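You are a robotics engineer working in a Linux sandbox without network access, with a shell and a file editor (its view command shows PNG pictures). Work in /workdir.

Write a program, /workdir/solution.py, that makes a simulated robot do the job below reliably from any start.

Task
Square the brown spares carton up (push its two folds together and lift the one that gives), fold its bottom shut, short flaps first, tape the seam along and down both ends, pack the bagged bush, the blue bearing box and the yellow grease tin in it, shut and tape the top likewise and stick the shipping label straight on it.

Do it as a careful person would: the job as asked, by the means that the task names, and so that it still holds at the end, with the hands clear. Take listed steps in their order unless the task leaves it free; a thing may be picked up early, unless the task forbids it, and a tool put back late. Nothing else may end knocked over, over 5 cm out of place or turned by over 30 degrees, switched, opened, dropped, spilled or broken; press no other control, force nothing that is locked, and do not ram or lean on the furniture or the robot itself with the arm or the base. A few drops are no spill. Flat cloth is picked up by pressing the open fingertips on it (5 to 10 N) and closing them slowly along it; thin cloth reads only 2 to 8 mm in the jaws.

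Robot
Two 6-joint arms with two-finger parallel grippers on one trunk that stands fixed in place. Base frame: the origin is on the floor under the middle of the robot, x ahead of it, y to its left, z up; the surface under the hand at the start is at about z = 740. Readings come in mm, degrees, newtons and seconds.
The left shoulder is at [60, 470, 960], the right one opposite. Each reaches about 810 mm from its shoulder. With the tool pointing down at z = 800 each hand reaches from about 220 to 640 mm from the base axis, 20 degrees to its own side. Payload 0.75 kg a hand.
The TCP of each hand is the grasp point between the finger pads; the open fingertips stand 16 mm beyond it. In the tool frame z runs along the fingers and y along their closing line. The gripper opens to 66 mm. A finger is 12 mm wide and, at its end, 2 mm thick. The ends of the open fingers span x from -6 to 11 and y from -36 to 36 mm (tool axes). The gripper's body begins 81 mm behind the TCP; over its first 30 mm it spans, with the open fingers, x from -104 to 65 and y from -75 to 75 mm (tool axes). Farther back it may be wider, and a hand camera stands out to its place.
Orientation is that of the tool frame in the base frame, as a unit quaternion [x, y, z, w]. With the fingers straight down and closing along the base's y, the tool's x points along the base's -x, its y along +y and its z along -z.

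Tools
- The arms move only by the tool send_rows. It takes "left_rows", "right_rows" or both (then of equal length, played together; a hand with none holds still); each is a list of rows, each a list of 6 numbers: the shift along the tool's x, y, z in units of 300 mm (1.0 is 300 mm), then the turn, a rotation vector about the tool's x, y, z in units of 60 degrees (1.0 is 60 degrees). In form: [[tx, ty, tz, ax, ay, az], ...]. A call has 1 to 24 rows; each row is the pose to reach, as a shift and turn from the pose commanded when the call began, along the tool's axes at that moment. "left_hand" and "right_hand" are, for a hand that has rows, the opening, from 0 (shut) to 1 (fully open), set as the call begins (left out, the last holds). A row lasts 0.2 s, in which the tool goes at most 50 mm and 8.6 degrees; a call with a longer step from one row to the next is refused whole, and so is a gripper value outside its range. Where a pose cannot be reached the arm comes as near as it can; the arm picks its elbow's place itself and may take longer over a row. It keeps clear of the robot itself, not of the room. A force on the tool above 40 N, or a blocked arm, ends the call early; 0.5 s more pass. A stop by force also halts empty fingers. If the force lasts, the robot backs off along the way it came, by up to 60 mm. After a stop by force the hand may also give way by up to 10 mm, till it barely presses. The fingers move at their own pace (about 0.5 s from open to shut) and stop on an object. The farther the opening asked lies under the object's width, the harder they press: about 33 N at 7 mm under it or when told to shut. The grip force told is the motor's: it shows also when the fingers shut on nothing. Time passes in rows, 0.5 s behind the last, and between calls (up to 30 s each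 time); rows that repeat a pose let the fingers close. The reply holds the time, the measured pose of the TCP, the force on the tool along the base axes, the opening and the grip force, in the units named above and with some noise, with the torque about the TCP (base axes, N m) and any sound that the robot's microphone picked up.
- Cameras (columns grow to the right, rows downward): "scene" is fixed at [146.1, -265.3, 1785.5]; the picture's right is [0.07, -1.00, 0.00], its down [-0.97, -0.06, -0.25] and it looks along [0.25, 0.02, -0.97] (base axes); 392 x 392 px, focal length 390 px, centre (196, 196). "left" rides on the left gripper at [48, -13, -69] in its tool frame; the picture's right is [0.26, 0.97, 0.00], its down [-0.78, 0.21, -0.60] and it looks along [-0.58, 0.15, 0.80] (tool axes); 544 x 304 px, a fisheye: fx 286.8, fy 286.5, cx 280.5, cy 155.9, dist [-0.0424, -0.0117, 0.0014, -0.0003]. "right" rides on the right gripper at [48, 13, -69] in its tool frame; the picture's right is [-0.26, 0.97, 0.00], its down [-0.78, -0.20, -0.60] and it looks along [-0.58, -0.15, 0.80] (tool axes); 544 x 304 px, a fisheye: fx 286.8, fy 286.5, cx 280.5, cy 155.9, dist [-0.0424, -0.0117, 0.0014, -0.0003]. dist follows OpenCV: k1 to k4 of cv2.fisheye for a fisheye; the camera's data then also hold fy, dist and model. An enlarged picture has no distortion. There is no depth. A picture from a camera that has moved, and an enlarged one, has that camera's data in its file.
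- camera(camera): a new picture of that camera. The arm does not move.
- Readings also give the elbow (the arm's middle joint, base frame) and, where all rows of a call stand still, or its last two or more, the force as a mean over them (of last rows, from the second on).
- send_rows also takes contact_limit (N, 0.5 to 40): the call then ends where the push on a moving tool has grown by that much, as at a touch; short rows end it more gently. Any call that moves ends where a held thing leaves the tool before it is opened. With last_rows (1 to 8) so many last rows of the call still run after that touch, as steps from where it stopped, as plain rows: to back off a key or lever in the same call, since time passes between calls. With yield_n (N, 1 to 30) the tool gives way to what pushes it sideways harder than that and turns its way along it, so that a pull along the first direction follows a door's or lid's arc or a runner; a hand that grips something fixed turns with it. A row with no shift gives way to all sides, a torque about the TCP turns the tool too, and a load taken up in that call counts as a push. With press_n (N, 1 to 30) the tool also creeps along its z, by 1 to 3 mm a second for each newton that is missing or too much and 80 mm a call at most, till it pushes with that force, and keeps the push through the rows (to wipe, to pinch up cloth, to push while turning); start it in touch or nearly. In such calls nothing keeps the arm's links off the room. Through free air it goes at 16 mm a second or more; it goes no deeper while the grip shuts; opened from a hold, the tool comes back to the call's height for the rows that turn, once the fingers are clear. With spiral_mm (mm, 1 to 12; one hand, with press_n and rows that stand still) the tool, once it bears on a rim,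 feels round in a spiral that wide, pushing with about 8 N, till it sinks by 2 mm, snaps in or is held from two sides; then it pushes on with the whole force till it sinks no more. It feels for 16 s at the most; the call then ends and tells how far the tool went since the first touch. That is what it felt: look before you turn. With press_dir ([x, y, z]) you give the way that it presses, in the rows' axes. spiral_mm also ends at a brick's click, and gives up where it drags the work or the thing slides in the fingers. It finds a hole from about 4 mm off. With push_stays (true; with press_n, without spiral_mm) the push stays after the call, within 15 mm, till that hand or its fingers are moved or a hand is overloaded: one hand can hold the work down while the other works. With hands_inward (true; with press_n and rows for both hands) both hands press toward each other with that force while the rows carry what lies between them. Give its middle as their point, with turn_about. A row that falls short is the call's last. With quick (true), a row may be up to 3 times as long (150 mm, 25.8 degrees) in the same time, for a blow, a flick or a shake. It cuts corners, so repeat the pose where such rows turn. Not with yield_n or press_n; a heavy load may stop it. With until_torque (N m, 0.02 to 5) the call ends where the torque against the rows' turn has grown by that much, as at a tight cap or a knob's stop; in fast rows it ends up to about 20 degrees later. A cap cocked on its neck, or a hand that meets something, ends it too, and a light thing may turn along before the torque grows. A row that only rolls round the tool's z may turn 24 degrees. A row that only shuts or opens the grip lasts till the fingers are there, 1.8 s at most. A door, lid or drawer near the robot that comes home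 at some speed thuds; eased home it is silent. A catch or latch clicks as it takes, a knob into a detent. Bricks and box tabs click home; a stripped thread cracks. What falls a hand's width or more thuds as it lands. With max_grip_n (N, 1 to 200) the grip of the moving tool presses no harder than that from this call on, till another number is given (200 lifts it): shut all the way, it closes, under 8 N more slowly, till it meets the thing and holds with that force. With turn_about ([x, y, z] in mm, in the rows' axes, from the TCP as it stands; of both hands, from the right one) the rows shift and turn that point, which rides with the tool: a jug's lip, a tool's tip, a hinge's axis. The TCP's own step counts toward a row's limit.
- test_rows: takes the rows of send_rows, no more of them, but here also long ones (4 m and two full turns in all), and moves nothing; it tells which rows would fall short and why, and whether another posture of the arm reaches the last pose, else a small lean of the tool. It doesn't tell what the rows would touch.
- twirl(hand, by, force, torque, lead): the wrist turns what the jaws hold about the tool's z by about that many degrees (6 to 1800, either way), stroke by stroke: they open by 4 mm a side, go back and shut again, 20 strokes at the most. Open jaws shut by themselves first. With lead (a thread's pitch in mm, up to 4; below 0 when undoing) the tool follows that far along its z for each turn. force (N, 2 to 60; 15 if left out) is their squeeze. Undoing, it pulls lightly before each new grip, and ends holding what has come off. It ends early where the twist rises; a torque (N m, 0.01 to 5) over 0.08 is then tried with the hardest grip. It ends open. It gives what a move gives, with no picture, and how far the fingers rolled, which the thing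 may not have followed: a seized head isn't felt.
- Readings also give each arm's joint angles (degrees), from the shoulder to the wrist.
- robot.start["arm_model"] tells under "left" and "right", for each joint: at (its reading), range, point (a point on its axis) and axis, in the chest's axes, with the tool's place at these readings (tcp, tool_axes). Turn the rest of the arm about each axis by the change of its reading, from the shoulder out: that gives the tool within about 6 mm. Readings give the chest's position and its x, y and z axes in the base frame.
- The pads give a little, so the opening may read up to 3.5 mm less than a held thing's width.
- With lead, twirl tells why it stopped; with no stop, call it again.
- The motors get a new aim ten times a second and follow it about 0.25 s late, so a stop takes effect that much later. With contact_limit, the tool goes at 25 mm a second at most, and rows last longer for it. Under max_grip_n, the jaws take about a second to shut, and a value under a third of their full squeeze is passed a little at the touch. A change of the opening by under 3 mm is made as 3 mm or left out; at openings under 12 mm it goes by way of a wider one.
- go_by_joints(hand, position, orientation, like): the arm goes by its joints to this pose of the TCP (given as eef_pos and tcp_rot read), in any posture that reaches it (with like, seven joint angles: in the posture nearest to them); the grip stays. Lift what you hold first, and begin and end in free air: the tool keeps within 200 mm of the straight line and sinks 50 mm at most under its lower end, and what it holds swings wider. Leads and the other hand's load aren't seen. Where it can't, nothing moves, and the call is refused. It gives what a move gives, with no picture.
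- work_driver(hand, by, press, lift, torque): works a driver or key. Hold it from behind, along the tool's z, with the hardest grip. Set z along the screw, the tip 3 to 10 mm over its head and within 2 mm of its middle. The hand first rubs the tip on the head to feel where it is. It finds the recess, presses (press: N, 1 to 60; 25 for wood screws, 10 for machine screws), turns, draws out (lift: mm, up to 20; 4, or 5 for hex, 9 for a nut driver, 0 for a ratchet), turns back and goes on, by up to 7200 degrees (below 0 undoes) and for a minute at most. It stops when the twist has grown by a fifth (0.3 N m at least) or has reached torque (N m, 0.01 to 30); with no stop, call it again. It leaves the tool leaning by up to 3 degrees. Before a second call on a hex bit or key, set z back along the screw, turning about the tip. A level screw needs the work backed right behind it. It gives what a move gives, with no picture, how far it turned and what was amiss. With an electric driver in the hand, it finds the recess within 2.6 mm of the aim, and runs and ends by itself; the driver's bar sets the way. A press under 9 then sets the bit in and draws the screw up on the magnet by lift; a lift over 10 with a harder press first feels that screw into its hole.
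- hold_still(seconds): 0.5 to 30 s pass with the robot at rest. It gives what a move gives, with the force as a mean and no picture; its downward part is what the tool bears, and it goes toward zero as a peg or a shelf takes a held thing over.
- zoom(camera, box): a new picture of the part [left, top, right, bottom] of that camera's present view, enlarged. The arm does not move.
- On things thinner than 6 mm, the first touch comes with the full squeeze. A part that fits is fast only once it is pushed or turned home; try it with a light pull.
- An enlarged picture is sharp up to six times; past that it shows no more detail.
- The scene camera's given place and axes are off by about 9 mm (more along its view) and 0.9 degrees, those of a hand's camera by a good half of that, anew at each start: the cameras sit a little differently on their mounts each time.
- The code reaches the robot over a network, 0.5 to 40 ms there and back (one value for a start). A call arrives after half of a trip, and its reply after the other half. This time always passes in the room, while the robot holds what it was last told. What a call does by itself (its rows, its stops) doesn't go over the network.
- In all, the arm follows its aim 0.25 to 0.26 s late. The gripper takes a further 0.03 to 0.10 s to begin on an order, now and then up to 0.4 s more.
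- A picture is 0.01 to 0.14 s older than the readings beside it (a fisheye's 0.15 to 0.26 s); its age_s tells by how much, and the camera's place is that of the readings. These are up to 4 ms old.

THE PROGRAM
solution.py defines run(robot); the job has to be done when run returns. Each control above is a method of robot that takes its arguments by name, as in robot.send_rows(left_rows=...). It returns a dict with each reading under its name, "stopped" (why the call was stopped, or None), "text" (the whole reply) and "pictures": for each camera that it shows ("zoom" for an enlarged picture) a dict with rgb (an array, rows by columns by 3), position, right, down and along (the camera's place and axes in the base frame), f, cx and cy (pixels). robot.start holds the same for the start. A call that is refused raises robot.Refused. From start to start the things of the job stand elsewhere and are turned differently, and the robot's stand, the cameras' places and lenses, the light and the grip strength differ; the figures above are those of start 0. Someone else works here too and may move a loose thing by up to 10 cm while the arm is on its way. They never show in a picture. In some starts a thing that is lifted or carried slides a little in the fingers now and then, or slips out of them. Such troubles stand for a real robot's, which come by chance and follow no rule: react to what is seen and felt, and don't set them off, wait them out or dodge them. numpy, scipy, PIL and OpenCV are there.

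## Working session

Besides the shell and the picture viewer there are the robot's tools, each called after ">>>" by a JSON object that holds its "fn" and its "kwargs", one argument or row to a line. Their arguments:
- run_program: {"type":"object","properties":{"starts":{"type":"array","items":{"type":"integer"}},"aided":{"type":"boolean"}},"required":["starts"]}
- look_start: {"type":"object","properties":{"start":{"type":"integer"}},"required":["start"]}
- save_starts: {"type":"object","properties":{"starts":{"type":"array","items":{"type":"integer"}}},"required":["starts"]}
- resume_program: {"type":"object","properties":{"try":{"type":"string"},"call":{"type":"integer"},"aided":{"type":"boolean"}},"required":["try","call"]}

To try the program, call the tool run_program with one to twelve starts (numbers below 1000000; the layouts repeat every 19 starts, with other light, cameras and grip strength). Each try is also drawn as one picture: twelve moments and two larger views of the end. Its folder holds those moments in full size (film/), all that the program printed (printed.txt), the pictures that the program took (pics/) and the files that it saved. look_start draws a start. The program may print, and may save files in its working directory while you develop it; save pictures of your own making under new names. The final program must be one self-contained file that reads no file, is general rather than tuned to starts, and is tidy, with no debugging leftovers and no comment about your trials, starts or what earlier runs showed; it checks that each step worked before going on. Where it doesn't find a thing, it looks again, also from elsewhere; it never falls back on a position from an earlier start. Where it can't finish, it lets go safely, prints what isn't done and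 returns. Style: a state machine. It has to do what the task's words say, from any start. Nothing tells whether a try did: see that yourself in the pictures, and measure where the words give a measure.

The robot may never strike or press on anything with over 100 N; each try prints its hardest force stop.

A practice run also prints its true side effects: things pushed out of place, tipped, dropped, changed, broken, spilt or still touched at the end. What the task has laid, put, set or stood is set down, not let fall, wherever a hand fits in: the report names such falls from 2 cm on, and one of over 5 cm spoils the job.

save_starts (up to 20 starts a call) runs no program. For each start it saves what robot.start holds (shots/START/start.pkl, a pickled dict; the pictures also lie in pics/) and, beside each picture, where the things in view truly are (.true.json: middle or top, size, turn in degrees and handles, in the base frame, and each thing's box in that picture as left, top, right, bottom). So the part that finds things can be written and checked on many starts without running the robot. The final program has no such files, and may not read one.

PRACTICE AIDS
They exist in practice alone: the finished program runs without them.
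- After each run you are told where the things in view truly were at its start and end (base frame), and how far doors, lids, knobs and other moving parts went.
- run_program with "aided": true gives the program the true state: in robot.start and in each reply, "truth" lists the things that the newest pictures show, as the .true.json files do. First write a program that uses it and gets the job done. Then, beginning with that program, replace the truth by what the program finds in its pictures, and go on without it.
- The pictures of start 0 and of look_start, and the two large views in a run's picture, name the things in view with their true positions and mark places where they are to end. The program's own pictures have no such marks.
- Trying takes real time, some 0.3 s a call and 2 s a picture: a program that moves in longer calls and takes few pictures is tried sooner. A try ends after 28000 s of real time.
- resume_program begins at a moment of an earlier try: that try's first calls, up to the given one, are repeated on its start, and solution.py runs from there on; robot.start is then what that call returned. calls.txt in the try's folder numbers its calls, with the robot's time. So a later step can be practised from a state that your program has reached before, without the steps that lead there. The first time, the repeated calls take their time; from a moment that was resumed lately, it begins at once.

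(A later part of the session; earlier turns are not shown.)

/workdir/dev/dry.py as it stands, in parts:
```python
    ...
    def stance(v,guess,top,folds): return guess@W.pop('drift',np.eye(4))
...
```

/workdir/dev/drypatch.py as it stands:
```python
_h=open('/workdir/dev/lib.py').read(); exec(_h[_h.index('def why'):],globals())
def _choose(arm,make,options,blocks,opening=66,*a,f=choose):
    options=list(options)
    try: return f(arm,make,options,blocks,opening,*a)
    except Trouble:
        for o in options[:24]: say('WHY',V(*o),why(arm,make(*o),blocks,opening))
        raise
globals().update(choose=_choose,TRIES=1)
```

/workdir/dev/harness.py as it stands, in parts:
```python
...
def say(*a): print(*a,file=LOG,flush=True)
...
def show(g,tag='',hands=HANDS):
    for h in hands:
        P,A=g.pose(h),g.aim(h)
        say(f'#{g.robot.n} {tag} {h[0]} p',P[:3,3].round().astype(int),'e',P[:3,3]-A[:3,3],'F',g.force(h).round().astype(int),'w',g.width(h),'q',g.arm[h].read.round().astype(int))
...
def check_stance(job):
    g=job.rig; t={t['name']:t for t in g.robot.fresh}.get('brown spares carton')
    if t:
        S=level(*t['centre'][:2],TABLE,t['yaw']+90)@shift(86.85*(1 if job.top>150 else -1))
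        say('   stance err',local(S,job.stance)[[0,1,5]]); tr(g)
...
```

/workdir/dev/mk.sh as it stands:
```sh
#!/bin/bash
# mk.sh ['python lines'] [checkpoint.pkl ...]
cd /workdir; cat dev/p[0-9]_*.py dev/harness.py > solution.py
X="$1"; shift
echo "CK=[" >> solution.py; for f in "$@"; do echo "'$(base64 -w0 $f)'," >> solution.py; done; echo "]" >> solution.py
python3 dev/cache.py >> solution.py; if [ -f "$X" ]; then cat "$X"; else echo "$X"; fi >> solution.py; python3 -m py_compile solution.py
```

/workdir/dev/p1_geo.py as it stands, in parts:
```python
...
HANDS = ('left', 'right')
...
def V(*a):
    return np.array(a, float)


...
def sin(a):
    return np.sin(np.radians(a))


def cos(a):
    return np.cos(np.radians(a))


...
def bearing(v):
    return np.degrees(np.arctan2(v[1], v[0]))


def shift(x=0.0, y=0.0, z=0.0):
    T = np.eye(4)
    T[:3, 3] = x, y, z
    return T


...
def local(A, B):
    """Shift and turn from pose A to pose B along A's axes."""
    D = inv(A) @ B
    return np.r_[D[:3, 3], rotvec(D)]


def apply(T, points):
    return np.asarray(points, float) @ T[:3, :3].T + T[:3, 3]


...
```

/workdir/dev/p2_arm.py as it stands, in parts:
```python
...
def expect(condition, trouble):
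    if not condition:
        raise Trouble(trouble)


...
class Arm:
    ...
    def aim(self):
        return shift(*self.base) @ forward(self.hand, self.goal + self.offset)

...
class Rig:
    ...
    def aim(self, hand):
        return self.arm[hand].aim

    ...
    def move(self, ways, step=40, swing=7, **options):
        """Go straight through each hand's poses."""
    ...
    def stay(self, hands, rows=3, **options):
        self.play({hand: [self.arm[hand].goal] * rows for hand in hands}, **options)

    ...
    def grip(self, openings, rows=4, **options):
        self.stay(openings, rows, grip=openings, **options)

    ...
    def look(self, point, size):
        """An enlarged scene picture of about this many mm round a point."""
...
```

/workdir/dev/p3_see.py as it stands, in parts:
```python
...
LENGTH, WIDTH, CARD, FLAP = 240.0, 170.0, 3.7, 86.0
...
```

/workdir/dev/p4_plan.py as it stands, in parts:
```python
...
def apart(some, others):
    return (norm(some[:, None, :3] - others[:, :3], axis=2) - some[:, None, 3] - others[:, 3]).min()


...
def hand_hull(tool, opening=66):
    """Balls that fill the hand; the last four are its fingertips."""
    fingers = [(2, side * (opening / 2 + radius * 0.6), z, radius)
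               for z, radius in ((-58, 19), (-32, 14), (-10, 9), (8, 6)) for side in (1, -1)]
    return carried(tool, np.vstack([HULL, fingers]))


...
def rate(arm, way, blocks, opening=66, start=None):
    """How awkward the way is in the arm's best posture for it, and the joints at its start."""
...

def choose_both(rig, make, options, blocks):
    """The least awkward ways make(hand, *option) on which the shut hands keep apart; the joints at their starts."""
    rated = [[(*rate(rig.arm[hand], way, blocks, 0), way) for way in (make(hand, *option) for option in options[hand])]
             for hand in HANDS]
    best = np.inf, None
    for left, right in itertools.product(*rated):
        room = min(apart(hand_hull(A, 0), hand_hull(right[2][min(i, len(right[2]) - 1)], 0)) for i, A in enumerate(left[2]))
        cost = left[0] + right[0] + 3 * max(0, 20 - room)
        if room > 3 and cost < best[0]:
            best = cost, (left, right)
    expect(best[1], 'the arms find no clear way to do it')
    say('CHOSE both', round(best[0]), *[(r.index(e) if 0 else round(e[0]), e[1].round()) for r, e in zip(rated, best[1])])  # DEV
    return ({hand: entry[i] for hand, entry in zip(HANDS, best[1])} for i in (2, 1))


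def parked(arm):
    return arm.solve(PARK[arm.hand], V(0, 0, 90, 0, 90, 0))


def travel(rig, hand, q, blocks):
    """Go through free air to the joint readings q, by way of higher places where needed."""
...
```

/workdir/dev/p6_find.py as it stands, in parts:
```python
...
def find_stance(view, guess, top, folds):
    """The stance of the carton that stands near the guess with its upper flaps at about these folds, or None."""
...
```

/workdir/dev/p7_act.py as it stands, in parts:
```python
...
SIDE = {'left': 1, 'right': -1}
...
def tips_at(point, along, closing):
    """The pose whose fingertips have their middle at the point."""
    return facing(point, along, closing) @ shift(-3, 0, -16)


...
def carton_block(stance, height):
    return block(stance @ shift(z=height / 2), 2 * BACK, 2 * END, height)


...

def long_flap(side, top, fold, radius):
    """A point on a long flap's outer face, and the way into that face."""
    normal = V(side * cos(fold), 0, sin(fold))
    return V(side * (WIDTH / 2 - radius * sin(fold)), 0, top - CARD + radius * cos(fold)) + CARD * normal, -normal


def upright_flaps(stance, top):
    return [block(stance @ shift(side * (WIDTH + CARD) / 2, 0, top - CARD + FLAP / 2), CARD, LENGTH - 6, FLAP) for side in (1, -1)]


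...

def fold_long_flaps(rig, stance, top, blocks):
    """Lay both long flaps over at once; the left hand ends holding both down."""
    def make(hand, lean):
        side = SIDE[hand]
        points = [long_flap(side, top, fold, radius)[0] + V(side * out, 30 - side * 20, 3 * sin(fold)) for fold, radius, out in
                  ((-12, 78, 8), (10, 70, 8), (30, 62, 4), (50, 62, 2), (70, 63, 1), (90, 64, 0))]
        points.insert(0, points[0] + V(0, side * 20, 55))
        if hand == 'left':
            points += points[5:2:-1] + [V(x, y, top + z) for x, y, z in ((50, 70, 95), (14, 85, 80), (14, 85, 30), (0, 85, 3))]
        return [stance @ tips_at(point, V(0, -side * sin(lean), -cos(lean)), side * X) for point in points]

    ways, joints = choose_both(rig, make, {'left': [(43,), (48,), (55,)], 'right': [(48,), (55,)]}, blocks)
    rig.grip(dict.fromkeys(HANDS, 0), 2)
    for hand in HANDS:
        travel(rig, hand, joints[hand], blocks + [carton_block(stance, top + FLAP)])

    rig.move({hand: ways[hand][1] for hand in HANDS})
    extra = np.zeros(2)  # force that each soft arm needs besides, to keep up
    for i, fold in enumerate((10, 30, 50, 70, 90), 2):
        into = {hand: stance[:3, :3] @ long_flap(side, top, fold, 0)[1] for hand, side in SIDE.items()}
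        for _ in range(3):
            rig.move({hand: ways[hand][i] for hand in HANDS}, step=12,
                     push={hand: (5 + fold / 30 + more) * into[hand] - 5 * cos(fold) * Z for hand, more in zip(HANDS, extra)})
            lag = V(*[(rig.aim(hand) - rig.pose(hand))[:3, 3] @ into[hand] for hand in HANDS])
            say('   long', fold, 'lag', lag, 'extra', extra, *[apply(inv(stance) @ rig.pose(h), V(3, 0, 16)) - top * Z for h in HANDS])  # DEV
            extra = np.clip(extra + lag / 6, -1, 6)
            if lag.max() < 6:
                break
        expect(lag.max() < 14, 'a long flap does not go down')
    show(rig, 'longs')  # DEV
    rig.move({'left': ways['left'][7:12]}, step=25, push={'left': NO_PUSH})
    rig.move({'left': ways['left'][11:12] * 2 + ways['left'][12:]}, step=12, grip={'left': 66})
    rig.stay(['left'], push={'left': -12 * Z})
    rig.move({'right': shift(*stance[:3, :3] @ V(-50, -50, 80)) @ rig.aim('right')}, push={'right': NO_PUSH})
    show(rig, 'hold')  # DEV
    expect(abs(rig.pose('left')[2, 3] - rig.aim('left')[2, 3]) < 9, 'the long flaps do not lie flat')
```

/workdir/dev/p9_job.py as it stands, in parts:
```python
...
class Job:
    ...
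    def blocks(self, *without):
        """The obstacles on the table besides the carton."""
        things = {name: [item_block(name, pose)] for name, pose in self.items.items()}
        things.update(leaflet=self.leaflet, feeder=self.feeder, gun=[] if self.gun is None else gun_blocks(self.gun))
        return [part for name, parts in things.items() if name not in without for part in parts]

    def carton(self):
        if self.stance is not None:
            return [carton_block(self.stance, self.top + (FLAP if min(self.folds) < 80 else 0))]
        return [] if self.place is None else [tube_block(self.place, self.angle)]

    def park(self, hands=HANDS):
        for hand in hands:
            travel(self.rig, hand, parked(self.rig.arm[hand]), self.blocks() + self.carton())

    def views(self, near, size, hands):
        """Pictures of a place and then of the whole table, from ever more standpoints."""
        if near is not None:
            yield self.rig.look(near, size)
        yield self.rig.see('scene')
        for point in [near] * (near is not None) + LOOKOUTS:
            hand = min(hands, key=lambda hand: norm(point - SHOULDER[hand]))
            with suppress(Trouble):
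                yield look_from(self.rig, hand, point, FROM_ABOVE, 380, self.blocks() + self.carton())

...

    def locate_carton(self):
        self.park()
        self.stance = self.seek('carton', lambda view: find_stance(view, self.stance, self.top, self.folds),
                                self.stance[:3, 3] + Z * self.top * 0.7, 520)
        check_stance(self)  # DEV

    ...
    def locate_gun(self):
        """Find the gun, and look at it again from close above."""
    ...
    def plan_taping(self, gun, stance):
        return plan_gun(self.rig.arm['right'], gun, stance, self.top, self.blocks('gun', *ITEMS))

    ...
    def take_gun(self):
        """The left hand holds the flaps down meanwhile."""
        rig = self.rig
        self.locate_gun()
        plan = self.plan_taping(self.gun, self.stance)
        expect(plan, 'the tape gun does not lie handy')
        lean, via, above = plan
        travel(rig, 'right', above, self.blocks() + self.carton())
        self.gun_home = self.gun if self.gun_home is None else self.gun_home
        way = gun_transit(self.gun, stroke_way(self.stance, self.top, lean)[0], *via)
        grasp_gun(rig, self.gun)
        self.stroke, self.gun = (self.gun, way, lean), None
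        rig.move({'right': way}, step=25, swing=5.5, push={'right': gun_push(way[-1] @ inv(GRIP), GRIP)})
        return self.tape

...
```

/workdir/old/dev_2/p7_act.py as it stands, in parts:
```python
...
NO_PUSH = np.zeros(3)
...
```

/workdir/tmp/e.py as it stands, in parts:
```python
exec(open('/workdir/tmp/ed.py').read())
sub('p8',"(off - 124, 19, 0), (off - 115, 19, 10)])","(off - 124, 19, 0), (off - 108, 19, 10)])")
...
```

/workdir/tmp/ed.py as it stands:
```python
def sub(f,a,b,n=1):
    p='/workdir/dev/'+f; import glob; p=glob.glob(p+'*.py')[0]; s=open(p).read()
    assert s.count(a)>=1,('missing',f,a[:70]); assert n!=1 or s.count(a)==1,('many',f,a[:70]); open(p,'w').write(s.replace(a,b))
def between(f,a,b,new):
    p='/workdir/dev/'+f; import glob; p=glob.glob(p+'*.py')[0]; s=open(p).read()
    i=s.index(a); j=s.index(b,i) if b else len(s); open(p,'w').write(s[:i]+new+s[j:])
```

```bash
cd /workdir; cat tmp/ed.py; mkdir -p old/dev_4; cp dev/*.py old/dev_4/; python3 - <<'E'
exec(open('/workdir/tmp/ed.py').read())
s=open('dev/p7_act.py').read()
i=s.index('def fold_long_flaps')
s=s[:i]+'''def fold_long_flaps(rig, stance, top, blocks):
    """Lay both long flaps over at once, so that their pushes cancel; the left hand ends holding both down."""
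    hinge = V(WIDTH / 2 + 8, top + 3)  # about which the fingertips swing

    def radius(fold):
        return np.interp(fold, [0, 35, 90], [68, 64, 72])

    def pose(hand, lean, x, y, z):
        return stance @ tips_at(V(x, y, z), V(0, -SIDE[hand] * sin(lean), -cos(lean)), SIDE[hand] * X)

    def on_flap(hand, lean, fold):
        x, z = hinge + radius(fold) * V(-sin(fold), cos(fold))
        return pose(hand, lean, SIDE[hand] * x, 30 - SIDE[hand] * 20, z)

    def handover(lean):
        return [on_flap('left', lean, fold) for fold in (70, 50, 30)] + [
            pose('left', lean, x, y, top + z) for x, y, z in ((50, 70, 95), (14, 85, 80), (14, 85, 30), (0, 85, 3))]

    def make(hand, lean):
        way = [on_flap(hand, lean, fold) for fold in (-16, 10, 30, 50, 70, 90)]
        return [shift(*stance[:3, 1] * SIDE[hand] * 20 + 55 * Z) @ way[0]] + way + (handover(lean) if hand == 'left' else [])

    def reached(hand):
        """The flap's angle; less where the fingertips have slid toward its hinge."""
        x, _, z = apply(inv(stance) @ rig.pose(hand), V(3, 0, 16))
        arm = V(z - hinge[1], hinge[0] - SIDE[hand] * x)
        return bearing(arm) - 1.2 * max(0, radius(bearing(arm)) - 12 - norm(arm))

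    leans, joints = choose_both(rig, make, {'left': (43, 48, 55), 'right': (48, 55)}, blocks)
    rig.grip(dict.fromkeys(HANDS, 0), 2)
    for hand in HANDS:
        travel(rig, hand, joints[hand], blocks + [carton_block(stance, top + FLAP)])
    rig.move({hand: on_flap(hand, leans[hand], -16) for hand in HANDS})
    fold, extra = -5, dict.fromkeys(HANDS, 0.0)  # the inward force that each soft arm needs besides, to keep up
    for _ in range(16):
        goal = min(fold + 15, 90)
        force = 4.5 + goal / 30
        rig.move({hand: [on_flap(hand, leans[hand], goal)] * 2 for hand in HANDS}, step=10, push={
            hand: stance[:3, :3] @ V(-side * (force * cos(goal) + extra[hand]), 0, -force * sin(goal) - 3 * cos(goal)) for hand, side in SIDE.items()})
        fold = min(map(reached, HANDS))
        say('   long %.0f -> %.0f %.0f' % (goal, *map(reached, HANDS)), 'extra', V(*extra.values()), *[apply(inv(stance) @ rig.pose(h), V(3, 0, 16)) - top * Z for h in HANDS])  # DEV
        if goal == 90 and fold > 85:
            break
        for hand, side in SIDE.items():
            extra[hand] = np.clip(extra[hand] + side * (rig.pose(hand) - rig.aim(hand))[:3, 3] @ stance[:3, 0] / 10, -3, 6)
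    expect(fold > 85, 'a long flap does not go down')
    show(rig, 'longs')  # DEV
    way = handover(leans['left'])
    rig.move({'left': way[:5]}, step=25, push={'left': NO_PUSH})
    rig.move({'left': way[4:5] * 2 + way[5:6]}, step=12, grip={'left': 66}, push={'left': -1.5 * stance[:3, 0]})
    rig.move({'left': way[6]}, step=8, push={'left': -4 * Z})
    rig.stay(['left'], push={'left': -12 * Z})
    rig.move({'right': shift(*stance[:3, :3] @ V(-50, -50, 80)) @ rig.aim('right')}, push={'right': NO_PUSH})
    show(rig, 'hold')  # DEV
    x, _, z = (inv(stance) @ (rig.pose('left') - rig.aim('left')))[:3, 3]
    expect(abs(x) < 20 and abs(z) < 9, 'the long flaps do not lie flat')
'''
a=s.index('def long_flap('); b=s.index('def upright_flaps')
s=s[:a]+s[b:]
open('dev/p7_act.py','w').write(s)
between('p4','def choose_both','def parked','''def choose_both(rig, make, options, blocks):
    """The options of the least awkward ways make(hand, option) on which the shut hands keep apart; the joints at their starts."""
    rated = [[(*rate(rig.arm[hand], make(hand, option), blocks, 0), option) for option in options[hand]] for hand in HANDS]
    best = np.inf, None
    for left, right in itertools.product(*rated):
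        ways = make('left', left[2]), make('right', right[2])
        room = min(apart(hand_hull(A, 0), hand_hull(B, 0)) for A, B in itertools.zip_longest(*ways, fillvalue=ways[1][-1]))
        cost = left[0] + right[0] + 3 * max(0, 20 - room)
        if room > 3 and cost < best[0]:
            best = cost, (left, right)
    expect(best[1], 'the arms find no clear way to do it')
    say('CHOSE both', round(best[0]), *[(round(e[0]), e[2], e[1].round()) for e in best[1]])  # DEV
    return ({hand: entry[i] for hand, entry in zip(HANDS, best[1])} for i in (2, 1))


''')
E
grep -n "choose_both\|long_flap(" dev/*.py; grep -n -A22 "^def choose_both" dev/p4_plan.py | tail -8
cat > tmp/x.py <<'E'
def STOP_AT(job,name):
    if name=='take_gun':
        g=job.rig; travel(g,'right',parked(g.arm['right']),job.blocks()+job.carton())
        v=g.look(job.stance[:3,3]+Z*job.top*0.7,520); S=find_stance(v,job.stance,job.top,job.folds); say('moved',local(job.stance,S)); job.stance=S; check_stance(job); return True
    return sum(job.troubles.values())>job.__dict__.setdefault('t0',sum(job.troubles.values()))
E
dev/mk.sh tmp/x.py runs/070_start3/ck_147_fold_longs.pkl runs/070_start13/ck_151_fold_longs.pkl
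```

```text
def sub(f,a,b,n=1):
    p='/workdir/dev/'+f; import glob; p=glob.glob(p+'*.py')[0]; s=open(p).read()
    assert s.count(a)>=1,('missing',f,a[:70]); assert n!=1 or s.count(a)==1,('many',f,a[:70]); open(p,'w').write(s.replace(a,b))
def between(f,a,b,new):
    p='/workdir/dev/'+f; import glob; p=glob.glob(p+'*.py')[0]; s=open(p).read()
    i=s.index(a); j=s.index(b,i) if b else len(s); open(p,'w').write(s[:i]+new+s[j:])
dev/p4_plan.py:101:def choose_both(rig, make, options, blocks):
dev/p7_act.py:403:    leans, joints = choose_both(rig, make, {'left': (43, 48, 55), 'right': (48, 55)}, blocks)
dev/stscan.py:17:_cb=choose_both
dev/stscan.py:18:def choose_both(rig,make,options,blocks):
116-def parked(arm):
117-    return arm.solve(PARK[arm.hand], V(0, 0, 90, 0, 90, 0))
118-
119-
120-def travel(rig, hand, q, blocks):
121-    """Go through free air to the joint readings q, by way of higher places where needed."""
122-    arm, other = rig.arm[hand], rig.arm[HANDS[hand == 'left']]
123-    other = hull(other, other.read, rig.width(other.hand))
```

>>> {"fn": "resume_program", "kwargs": {
  "try": "070_start3",
  "call": 147,
  "aided": true
}}

```text
start 3: the program ran to its end; ended at 239 s after 20 calls; force stops 0; side effects: spares carton back bottom is still touched; spares carton front bottom is still touched; picture: runs/071_start3/film.png
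truly, at the start (base frame, mm): brown spares carton middle [420.0, -95.0, 742.0], turned -90.0 degrees; bagged bush middle [327.0, 292.0, 760.0], turned -130.0 degrees; brown spares carton inside top [375.0, -95.0, 828.0], turned -90.0 degrees; blue bearing box middle [441.0, 125.0, 751.0], turned -31.0 degrees; yellow grease tin middle [447.0, 219.0, 755.0], turned 13.0 degrees; shipping label middle [550.0, 130.0, 815.0], turned -90.0 degrees; brown spares carton front bottom flap middle [326.0, -95.0, 742.0], turned to 0.0 degrees (shut 90.0, open 0.0); brown spares carton left bottom flap middle [330.0, -60.0, 749.0], turned to 0.0 degrees (shut 90.0, open 0.0); brown spares carton back bottom flap middle [326.0, -265.0, 752.0], turned to 0.0 degrees (shut 90.0, open 0.0); brown spares carton left wall middle [420.0, -60.0, 749.0], turned to 2.0 degrees (shut 90.0, open 0.0); brown spares carton back wall middle [420.0, -265.0, 752.0], turned to 178.0 degrees (shut 90.0, open 0.0); brown spares carton left top flap middle [510.0, -60.0, 749.0], turned to 0.0 degrees (shut 90.0, open 0.0); brown spares carton front top flap middle [514.0, -95.0, 742.0], turned to 0.0 degrees (shut 90.0, open 0.0); brown spares carton back top flap middle [514.0, -265.0, 752.0], turned to 0.0 degrees (shut 90.0, open 0.0); label feeder middle [576.0, 130.0, 777.0], turned -90.0 degrees
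truly, at the end (base frame, mm): brown spares carton middle [315.0, -232.0, 876.0], turned -51.0 degrees; bagged bush middle [327.0, 292.0, 760.0], turned -130.0 degrees; brown spares carton inside top [382.0, -177.0, 921.0], turned -51.0 degrees; blue bearing box middle [441.0, 125.0, 751.0], turned -31.0 degrees; yellow grease tin middle [447.0, 219.0, 755.0], turned 13.0 degrees; shipping label middle [550.0, 130.0, 815.0], turned -90.0 degrees; brown spares carton left bottom flap middle [333.0, -119.0, 923.0], turned to 90.2 degrees (shut 90.0, open 0.0); brown spares carton left wall middle [307.0, -85.0, 876.0], turned to 88.1 degrees (shut 90.0, open 0.0); brown spares carton front bottom flap middle [349.0, -205.0, 927.0], turned to 90.3 degrees (shut 90.0, open 0.0); brown spares carton back bottom flap middle [419.0, -153.0, 927.0], turned to 90.3 degrees (shut 90.0, open 0.0); brown spares carton back wall middle [453.0, -126.0, 876.0], turned to 91.9 degrees (shut 90.0, open 0.0); brown spares carton left top flap middle [307.0, -85.0, 786.0], turned to -0.0 degrees (shut 90.0, open 0.0); brown spares carton right bottom flap middle [435.0, -239.0, 923.0], turned to 90.1 degrees (shut 90.0, open 0.0); brown spares carton front top flap middle [316.0, -232.0, 783.0], turned to 0.8 degrees (shut 90.0, open 0.0); brown spares carton back top flap middle [453.0, -126.0, 783.0], turned to 0.5 degrees (shut 90.0, open 0.0); brown spares carton right wall middle [462.0, -273.0, 876.0], turned to 88.1 degrees (shut 90.0, open 0.0)
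truly, parts that move: brown spares carton front bottom flap turns from 90 (shut) to 0 (open) degrees: 0 at the start, 0 to 90.3 on the way, 90.3 at the end; brown spares carton left bottom flap turns from 90 (shut) to 0 (open) degrees: 0 at the start, 0 to 172 on the way, 90.2 at the end; brown spares carton back bottom flap turns from 90 (shut) to 0 (open) degrees: 0 at the start, 0 to 90.3 on the way, 90.3 at the end; brown spares carton left wall turns from 90 (shut) to 0 (open) degrees: 2 at the start, 2 to 135.1 on the way, 88.1 at the end; brown spares carton back wall turns from 90 (shut) to 0 (open) degrees: 178 at the start, 45 to 178 on the way, 91.9 at the end; brown spares carton left top flap turns from 90 (shut) to 0 (open) degrees: 0 at the start, 0 to 0 on the way, -0 at the end; brown spares carton front top flap turns from 90 (shut) to 0 (open) degrees: 0 at the start, -0.2 to 1.5 on the way, 0.8 at the end; brown spares carton back top flap turns from 90 (shut) to 0 (open) degrees: 0 at the start, -0.3 to 2.2 on the way, 0.5 at the end
Not done: shut and tape its bottom; pack the bagged bush; pack the blue bearing box; pack the yellow grease tin; shut and tape its top; stick the label on
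```

>>> {"fn": "resume_program", "kwargs": {
  "try": "070_start13",
  "call": 151,
  "aided": true
}}

```text
start 13: the program ran to its end; ended at 248 s after 20 calls; force stops 0; side effects: spares carton back bottom is still touched; spares carton front bottom is still touched; picture: runs/072_start13/film.png
truly, at the start (base frame, mm): brown spares carton middle [370.0, -145.0, 742.0], turned -90.0 degrees; bagged bush middle [369.0, 117.0, 760.0], turned 138.0 degrees; brown spares carton inside top [325.0, -145.0, 828.0], turned -90.0 degrees; blue bearing box middle [284.0, 238.0, 751.0], turned -159.0 degrees; yellow grease tin middle [261.0, 49.0, 755.0], turned -103.0 degrees; shipping label middle [500.0, 80.0, 815.0], turned -90.0 degrees; label feeder middle [526.0, 80.0, 777.0], turned -90.0 degrees; brown spares carton left bottom flap middle [280.0, -110.0, 749.0], turned to 0.0 degrees (shut 90.0, open 0.0); brown spares carton left wall middle [370.0, -110.0, 749.0], turned to 2.0 degrees (shut 90.0, open 0.0); brown spares carton front bottom flap middle [276.0, -145.0, 742.0], turned to 0.0 degrees (shut 90.0, open 0.0); brown spares carton left top flap middle [460.0, -110.0, 749.0], turned to 0.0 degrees (shut 90.0, open 0.0); brown spares carton back bottom flap middle [276.0, -315.0, 752.0], turned to 0.0 degrees (shut 90.0, open 0.0); brown spares carton back wall middle [370.0, -315.0, 752.0], turned to 178.0 degrees (shut 90.0, open 0.0); brown spares carton front top flap middle [464.0, -145.0, 742.0], turned to 0.0 degrees (shut 90.0, open 0.0); brown spares carton back top flap middle [464.0, -315.0, 752.0], turned to 0.0 degrees (shut 90.0, open 0.0)
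truly, at the end (base frame, mm): brown spares carton middle [287.0, -219.0, 876.0], turned -56.0 degrees; bagged bush middle [369.0, 117.0, 760.0], turned 138.0 degrees; brown spares carton inside top [359.0, -170.0, 921.0], turned -56.0 degrees; blue bearing box middle [284.0, 238.0, 751.0], turned -159.0 degrees; yellow grease tin middle [261.0, 49.0, 755.0], turned -103.0 degrees; shipping label middle [500.0, 80.0, 815.0], turned -90.0 degrees; brown spares carton left bottom flap middle [315.0, -108.0, 923.0], turned to 90.0 degrees (shut 90.0, open 0.0); brown spares carton left wall middle [292.0, -71.0, 876.0], turned to 87.9 degrees (shut 90.0, open 0.0); brown spares carton back bottom flap middle [399.0, -150.0, 928.0], turned to 89.0 degrees (shut 90.0, open 0.0); brown spares carton front bottom flap middle [323.0, -194.0, 927.0], turned to 90.3 degrees (shut 90.0, open 0.0); brown spares carton back wall middle [434.0, -126.0, 876.0], turned to 92.1 degrees (shut 90.0, open 0.0); brown spares carton left top flap middle [292.0, -71.0, 786.0], turned to -0.0 degrees (shut 90.0, open 0.0); brown spares carton right bottom flap middle [406.0, -236.0, 923.0], turned to 90.1 degrees (shut 90.0, open 0.0); brown spares carton back top flap middle [435.0, -126.0, 783.0], turned to -0.5 degrees (shut 90.0, open 0.0); brown spares carton front top flap middle [289.0, -218.0, 783.0], turned to 2.2 degrees (shut 90.0, open 0.0); brown spares carton right wall middle [430.0, -273.0, 877.0], turned to 87.9 degrees (shut 90.0, open 0.0)
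truly, parts that move: brown spares carton left bottom flap turns from 90 (shut) to 0 (open) degrees: 0 at the start, 0 to 172 on the way, 90 at the end; brown spares carton left wall turns from 90 (shut) to 0 (open) degrees: 2 at the start, 2 to 135 on the way, 87.9 at the end; brown spares carton front bottom flap turns from 90 (shut) to 0 (open) degrees: 0 at the start, 0 to 90.3 on the way, 90.3 at the end; brown spares carton left top flap turns from 90 (shut) to 0 (open) degrees: 0 at the start, 0 to 0 on the way, -0 at the end; brown spares carton back bottom flap turns from 90 (shut) to 0 (open) degrees: 0 at the start, 0 to 89.5 on the way, 89 at the end; brown spares carton back wall turns from 90 (shut) to 0 (open) degrees: 178 at the start, 45 to 178 on the way, 92.1 at the end; brown spares carton front top flap turns from 90 (shut) to 0 (open) degrees: 0 at the start, -0.1 to 2.2 on the way, 2.2 at the end; brown spares carton back top flap turns from 90 (shut) to 0 (open) degrees: 0 at the start, -0.5 to 1.9 on the way, -0.5 at the end
Not done: shut and tape its bottom; pack the bagged bush; pack the blue bearing box; pack the yellow grease tin; shut and tape its top; stick the label on
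```

```bash
cd /workdir; for r in $(ls -d runs/07[12]_*); do echo $r; cut -c1-200 $r/log.txt; done
```

```text
runs/071_start3
resumed fold_longs 147 2.5
== fold_longs #147 t 0
   STANCE [ 381.5 -179.5] 38.3 share 0.86 400
   stance err [ 1.7 -1.2  0.3]
   TRUTH  carton@[ 311 -233  876] y-52.0 t90
CHOSE both 70 (19, 48, array([55., 35., 50., -0., 46.,  3.])) (26, 55, array([  17.,   -1.,  107.,   53.,   98., -118.]))
   long 10 -> 6 9 extra [0. 0.] [85.8 10.3 67.6] [-83.5  46.1  64.4]
   long 21 -> 18 23 extra [0.4 0.2] [72.7 10.5 64. ] [-68.6  46.8  59.4]
   long 33 -> 37 36 extra [0.8 0.2] [53.6 10.6 54.5] [-56.9  46.7  52.2]
   long 51 -> 51 54 extra [0.4 0.1] [43.3 11.2 43.2] [-41.8  47.   40. ]
   long 66 -> 73 70 extra [0.6 0.1] [25.  13.8 24.2] [-31.2  48.6  25.7]
   long 85 -> 92 89 extra [0.1 0.2] [18.6 14.1  0.4] [-22.6  47.6   3.7]
   long 90 -> 92 91 extra [-0.3  0.2] [19.2 13.7  0.3] [-19.9  48.1   1.7]
#160 longs l p [ 382 -149  945] e [-3.6  1.6 -2.5] F [0 0 7] w 0.0 q [ 64  45  54 -13  34  21]
#160 longs r p [ 343 -163  945] e [ 1.9 -0.8 -1.2] F [ 0 -1 10] w 0.0 q [  24   22  100   56   83 -127]
#165 hold l p [ 326 -101  944] e [ 3.6  3.8 -3.3] F [ 1 -1 15] w 66.0 q [ 68  31  81 -27  25  38]
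#165 hold r p [ 332 -232 1019] e [-1.1  0.2 -6.5] F [-1  0 -2] w 0.0 q [  15   10  101   52   96 -123]
== take_gun #165 t 236
   STANCE [ 384.9 -176.8] 39.3 share 0.90 400
moved [4.3 0.  0.  0.  0.  0.9]
   stance err [ 2.2 -1.1  0.3]
   TRUTH  carton@[ 315 -232  876] y-51.0 t90 bbf=90 bw=92 fbf=90 lbf=90 lw=88 rbf=90 rw=88
END t 239 calls 167 ['shut and tape its bottom', 'pack the bagged bush', 'pack the blue bearing box', 'pack the yellow grease tin', 'shut and tape its top', 'stick the label on'] {}
runs/072_start13
resumed fold_longs 151 1.3
== fold_longs #151 t 0
   STANCE [ 354.4 -171.3] 33.3 share 0.98 400
   stance err [-2.9  3.6  0.3]
   TRUTH  carton@[ 286 -220  876] y-57.0 t90 pe gun@[ 399 -566  769] y10.0 t0
CHOSE both 73 (19, 43, array([57., 37., 44.,  0., 54., -1.])) (25, 55, array([  22.,   -8.,  115.,   53.,   88., -109.]))
   long 10 -> 7 13 extra [0. 0.] [85.3  8.9 69.4] [-79.2  48.1  62.9]
   long 22 -> 26 24 extra [ 0.4 -0.2] [64.5  9.4 61.5] [-68.8  48.7  58.7]
   long 39 -> 37 42 extra [-0.1 -0.2] [57.4 10.3 50.9] [-52.1  48.8  49.1]
   long 52 -> 49 56 extra [ 0.4 -0.3] [48.3 10.4 42.2] [-41.7  48.7  37.7]
   long 64 -> 70 69 extra [ 1.1 -0.3] [23.2 12.4 28. ] [-31.9  48.5  26.7]
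   long 84 -> 88 90 extra [ 0.2 -0.3] [18.9 12.7  6.2] [-23.6  47.5   2.8]
   long 90 -> 90 91 extra [-0.1 -0.1] [19.4 12.   2.4] [-20.8  48.6   2.2]
#164 longs l p [ 359 -143  948] e [-2.4  0.6 -0.4] F [-2  3  8] w 0.0 q [ 66  44  53 -10  39  14]
#164 longs r p [ 317 -152  945] e [ 0.9 -1.1 -0.8] F [-2 -5 10] w 0.0 q [  28   17  108   57   74 -122]
#169 hold l p [313 -89 947] e [10.5  3.7 -1.4] F [ 3 -2 14] w 65.8 q [ 69  29  80 -20  28  25]
#169 hold r p [ 300 -221 1025] e [-1.8 -1.  -0.8] F [2 1 0] w 0.0 q [  19    2  111   51   87 -116]
== take_gun #169 t 246
   STANCE [ 354.  -170.2] 34.7 share 0.99 400
moved [0.2 1.2 0.  0.  0.  1.4]
   stance err [-4.1  3.   0.7]
   TRUTH  carton@[ 287 -219  876] y-56.0 t90 bbf=89 bw=92 fbf=90 lbf=90 lw=88 rbf=90 rw=88
END t 248 calls 171 ['shut and tape its bottom', 'pack the bagged bush', 'pack the blue bearing box', 'pack the yellow grease tin', 'shut and tape its top', 'stick the label on'] {}
```

```bash
cd /workdir; python3 - <<'E'
exec(open('/workdir/tmp/ed.py').read())
sub('p9','''    def locate_carton(self):
        self.park()
''','''    def locate_carton(self, hands=HANDS):
        self.park(hands)
''')
sub('p9','''    def views(self, near, size, hands):''','''    def views(self, near, size, hands):''')
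sub('p9','''                                self.stance[:3, 3] + Z * self.top * 0.7, 520)''','''                                self.stance[:3, 3] + Z * self.top * 0.7, 520, hands)''')
sub('p9','''        rig = self.rig
        self.locate_gun()
        plan = self.plan_taping(self.gun, self.stance)
''','''        rig = self.rig
        self.locate_carton(['right'])
        expect(abs(local(self.stance, rig.pose('left'))[0]) < 24, 'the left hand does not hold both flaps')
        self.locate_gun()
        plan = self.plan_taping(self.gun, self.stance)
''')
E
grep -vE "STANCE \[|TRUTH" runs/070_start18/log.txt | cut -c1-200 | head -70; cat dev/dry.py | head -90
```

```text
== survey #0 t 0
== calibrate #9 t 5
   cost 14 [ 381.9 -106.6   10.7]
CAL [(7, 2), (7, 2)] [ 0.1  0.3 -0.1 -1.8  0.8 -0.6  0.5 -1.   0.2  1.3 -3.9 -4.4] [ 0.7  0.2 -0.2 -1.3 -0.9  1.  -0.3  2.3 -0.7 -7.1 -0.9  0.1]
== survey #57 t 73
CHOSE right look_from.make [60.   0.4  0.  -1. ] 5 [-19. -17. 120.  20.  77.  -1.]
   GUN [ 437. -473.] 5 err [1.9 2.5 0.1]
   ITEM bagged [368.  88.] err [1.1 2.7] 0 z [740.0, 780.0] tilt 0
   ITEM blue b [273. 161.] err [0.2 3.6] 0 z [740.0, 762.0] tilt 0
   ITEM yellow [395. 195.] err [0.6 3.9] 0 z [740.0, 770.0] tilt 0
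== make_room #73 t 80
STANCE plan [ 355. -185.] 29 34
PLAN [ 381.9 -106.6   10.6] -> [375. -85.  10.] 90 room, cost (31, 159)
   gun -35 (400, -580, 960) 83 41
   ITEM bagged [368.  87.] err [0.5 2.3] 0 z [740.0, 780.0] tilt 0
CARRY right bagged bush 74 [ 78.  51.  54. -27.  65.  72.] [  37.   14.   83.   26.   97. -120.]
CARRY left bagged bush 22 [55. 29. 84.  2. 65. 25.] [51. 28. 88.  2. 62.  7.]
ASIDE bagged bush left [367.5  87.3] [348. 108.]
   ITEM bagged [367.  87.] err [0.1 2.3] 0 z [740.0, 780.0] tilt 0
#83 at l p [371  87 770] e [1.2 0.9 0.9] F [ 0 -1  1] w 66.0 q [51 42 83  2 54 22]
#88 down l p [350 109 769] e [0.  2.9 3.1] F [-3  4 10] w 41.2 q [51 38 92  2 50  7]
== make_room #90 t 112
STANCE plan [ 355. -185.] 29 34
PLAN [ 381.9 -106.6   10.7] -> [375. -85.  10.] 90 room, cost (31, 159)
   gun -35 (400, -580, 960) 83 41
   ITEM bagged [348. 111.] err [0.1 2. ] 0 z [740.0, 780.0] tilt 0
CARRY right bagged bush 999
CARRY right bagged bush 999
CARRY right bagged bush 999
CARRY right bagged bush 999
CARRY right bagged bush 999
CARRY right bagged bush 999
CARRY right bagged bush 999
CARRY right bagged bush 999
CARRY right bagged bush 999
CARRY right bagged bush 999
CARRY right bagged bush 999
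CARRY right bagged bush 999
CARRY right bagged bush 999
CARRY right bagged bush 999
CARRY right bagged bush 999
CARRY right bagged bush 999
CARRY right bagged bush 999
CARRY right bagged bush 999
CARRY right bagged bush 999
CARRY right bagged bush 999
CARRY left bagged bush 27 [55. 24. 93.  2. 62. 25.] [ 66.  23.  98.   2.  58. -98.]
ASIDE bagged bush left [348.1 111. ] [236.  76.]
   ITEM bagged [348. 111.] err [-0.2  2.1] 0 z [740.0, 780.0] tilt 0
#101 at l p [351 111 769] e [0.4 1.5 0.1] F [ 0 -1  0] w 66.0 q [51 38 92  2 50 22]
#107 down l p [235  74 770] e [ 2.4 -1.   3.4] F [-1  1 10] w 41.2 q [ 66  33 101   2  45 -98]
== make_room #109 t 148
STANCE plan [ 355. -185.] 29 34
PLAN [ 382.  -106.6   10.6] -> [375. -85.  10.] 90 room, cost (31, 147)
   gun -35 (400, -580, 960) 83 41
CHOSE right drag_flat.make [  0. -85.   0.   0.   1.] 14 [39. 26. 96.  1. 60. 28.]
#117 dragged r p [ 399 -176  770] e [ 6.5 -9.3  1.6] F [-1 -5 11] w 65.3 q [40 36 96  1 50 31]
== make_room #122 t 175
STANCE plan [ 355. -185.] 29 34
PLAN [379.2 -91.   10.1] -> [375. -85.  10.] 90 room, cost (31, 141)
   gun -35 (400, -580, 960) 83 41
CHOSE right drag_flat.make [  0. -85.   0.   0.   1.] 14 [40. 27. 94.  1. 60. 30.]
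#129 dragged r p [ 397 -173  769] e [ 4.2 -5.3  0.8] F [ 0 -2 15] w 66.0 q [41 36 96  1 49 30]
TROUBLE make_room the flat carton does not follow the hand | expect:113 < make_room:1963
== make_room #134 t 200
STANCE plan [ 355. -185.] 29 34
PLAN [377.5 -91.4  10.1] -> [375. -85.  10.] 90 room, cost (31, 141)
   gun -35 (400, -580, 960) 83 41
CHOSE right drag_flat.make [  0. -85.   0.   0.   1.] 14 [40. 26. 94.  1. 60. 30.]
#141 dragged r p [ 395 -173  769] e [ 2.5 -5.7  0.8] F [-3 -7 16] w 65.3 q [41 36 96  1 49 30]
# dry.py start[,start..] [v] : solution.py against a kinematic mock and a make-believe world
import sys,pickle,os,numpy as np,json
os.environ['OMP_NUM_THREADS']='1'
def go(S,verbose):
    os.makedirs(f'/workdir/tmp/dry{S}',exist_ok=True); os.chdir(f'/workdir/tmp/dry{S}')
    ns={'__name__':'x'}; exec(compile(open('/workdir/solution.py').read(),'solution.py','exec'),ns); globals().update({k:v for k,v in ns.items() if k!='__name__'})
    st=pickle.load(open(f'/workdir/shots/{S}/start.pkl','rb')); T=pickle.load(open('/workdir/dev/layouts.pkl','rb'))[S]
    c=T['brown spares carton']; W=dict(place=V(*c['centre'][:2],c['yaw']+90))
    def rel(n,d,yaw): return T.get(n) or dict(centre=[W['place'][0]+d[0],W['place'][1]+d[1]],yaw=yaw)
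    g=rel('red tape gun',(29,-421),10); W['gun']=level(*g['centre'][:2],GUN_LEVEL,g['yaw'])@shift(38,10)
    l=T['shipping label']; Lb=level(*l['centre'],l['yaw']+90)
    lf=rel('carton leaflet',(389,-105),-90); LF=level(*lf['centre'][:2],TABLE,lf['yaw']+90)
    for n in ITEMS: W[n]=level(*T[n]['centre'][:2],TABLE,wrap(T[n]['yaw'],90)*(n==BOX))
    class Mock:
        class Refused(Exception): pass
        def __init__(s): s.start=st; s.t=0; s.q={h:np.delete(V(*st[h+'_joint angles']),2) for h in HANDS}; s.n=0; s.w={h:66 for h in HANDS}
        def rep(s,**k):
            r={'t':s.t,'stopped':None,'text':'','pictures':dict(st['pictures'],zoom=st['pictures']['scene'])}; s.n+=1
            for h in HANDS:
                r[h+'_joint angles']=np.insert(s.q[h]+sag(s.q[h]),2,0).tolist(); r[h+'_force']=[0,0,0]; r[h+'_torque']=[0,0,0]; r[h+'_grip_width']=s.w[h]; r[h+'_eef_pos']=forward(h,s.q[h])[:3,3]
            return r
        def send_rows(s,**k):
            for h in HANDS:
                if h+'_hand' in k: s.w[h]=66*k[h+'_hand']
                if h+'_rows' in k:
                    T0=forward(h,s.q[h]); n=len(k[h+'_rows'])
                    for r in k[h+'_rows']:
                        qs=inverse(h,T0@small(V(*r)*np.repeat([300,60],3)))
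                        q=min(qs,key=lambda q:np.abs(q-s.q[h]).sum())
                        if np.abs(q-s.q[h]).max()>25: ns['say']('BIG STEP',s.n,h,s.q[h].round(),q.round())
                        s.q[h]=q
            s.t+=0.2*n+0.5; return s.rep()
        def go_by_joints(s,hand,like,**k): s.q[hand]=np.delete(V(*like),2); s.t+=2.5; return s.rep()
        def __getattr__(s,k): return lambda **kw:s.rep()
    J=ns['Job']; ex=ns['expect']
    def expect(c,t):
        if any(w in t for w in('reach','clear way','no room','suits','no way')): ex(c,t)
    def drag(rig,place,goal,blocks,f=ns['drag_flat']): f(rig,place,goal,blocks); W['place']=goal+V(2,-2,0.5)
    def carry(s,hand,name,target,plan,f=J.carry): f(s,hand,name,target,plan); W[name]=target
    def release_gun(rig,gun,grip=GRIP,f=ns['release_gun']): f(rig,gun,grip); W['gun']=gun
    def pop(rig,flat,f=ns['pop_open']):
        with suppress(Trouble): f(rig,flat)
        return flat@shift(y=8)
    def crease(rig,stance,*a,f=ns['crease_short_flap']): f(rig,stance,*a); W['drift']=level(4,-2,0,2.5)
    def stance(v,guess,top,folds): return guess@W.pop('drift',np.eye(4))
    def table(views):
        return V([W['edge'],-900],[W['edge']+650,-900],[W['edge']+650,max(280,*[W[n][1,3]+50 for n in ITEMS])],[W['edge'],max(280,*[W[n][1,3]+50 for n in ITEMS])])
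    W['edge']=W['place'][0]-190
    ns.update(expect=expect,drag_flat=drag,release_gun=release_gun,pop_open=pop,crease_short_flap=crease,PICS=False,CACHE=False,CK=[],calibrate=lambda *a:None,find_table=table,flat_carton=lambda v:W['place'],
        find_leaflet=lambda v,l:[apply(LF,V(-96,y,0))[:2] for y in range(-180,181,60)],find_gun=lambda v,t:W['gun'],find_item=lambda v,n,*a,**k:W[n],gun_in_hand=lambda v,t,g:g,
        find_label=lambda v,f,a,b:Lb if abs(f[2,3]-815)<1 else f,find_tube=lambda v,p,a:V(*p,85),find_stance=stance,taped=lambda *a:1,save=lambda *a:None)
    J.carry=carry; ns['Stroke'].felt=lambda s,side:5.2
    exec(open('/workdir/dev/drypatch.py').read(),ns,dict(W=W))
    m=Mock(); ns['run'](m); ns['LOG'].close(); L=open('log.txt').read().splitlines()
    keys=('ASTRAY','CHOSE left Job.take','WHY','TROUBLE','END','PLAN','ASIDE','BIG','STANCE plan','Trace','  File','NUDGE')
    return '\n'.join(['---- %d'%S]+[l[:200] for l in L if (verbose and not l.startswith('#')) or l.startswith(keys) or 'Error' in l])
if __name__=='__main__':
    from multiprocessing import Pool
    import io,contextlib
    Ss=list(range(19)) if sys.argv[1]=='all' else [int(s) for s in sys.argv[1].split(',')]
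    sys.stdout.flush(); out=sys.stdout; sys.stdout=open(os.devnull,'w')
    with Pool(2,maxtasksperchild=1) as p:
        for r in p.starmap(go,[(S,len(sys.argv)>2) for S in Ss],1): print(r,file=out,flush=True)
```

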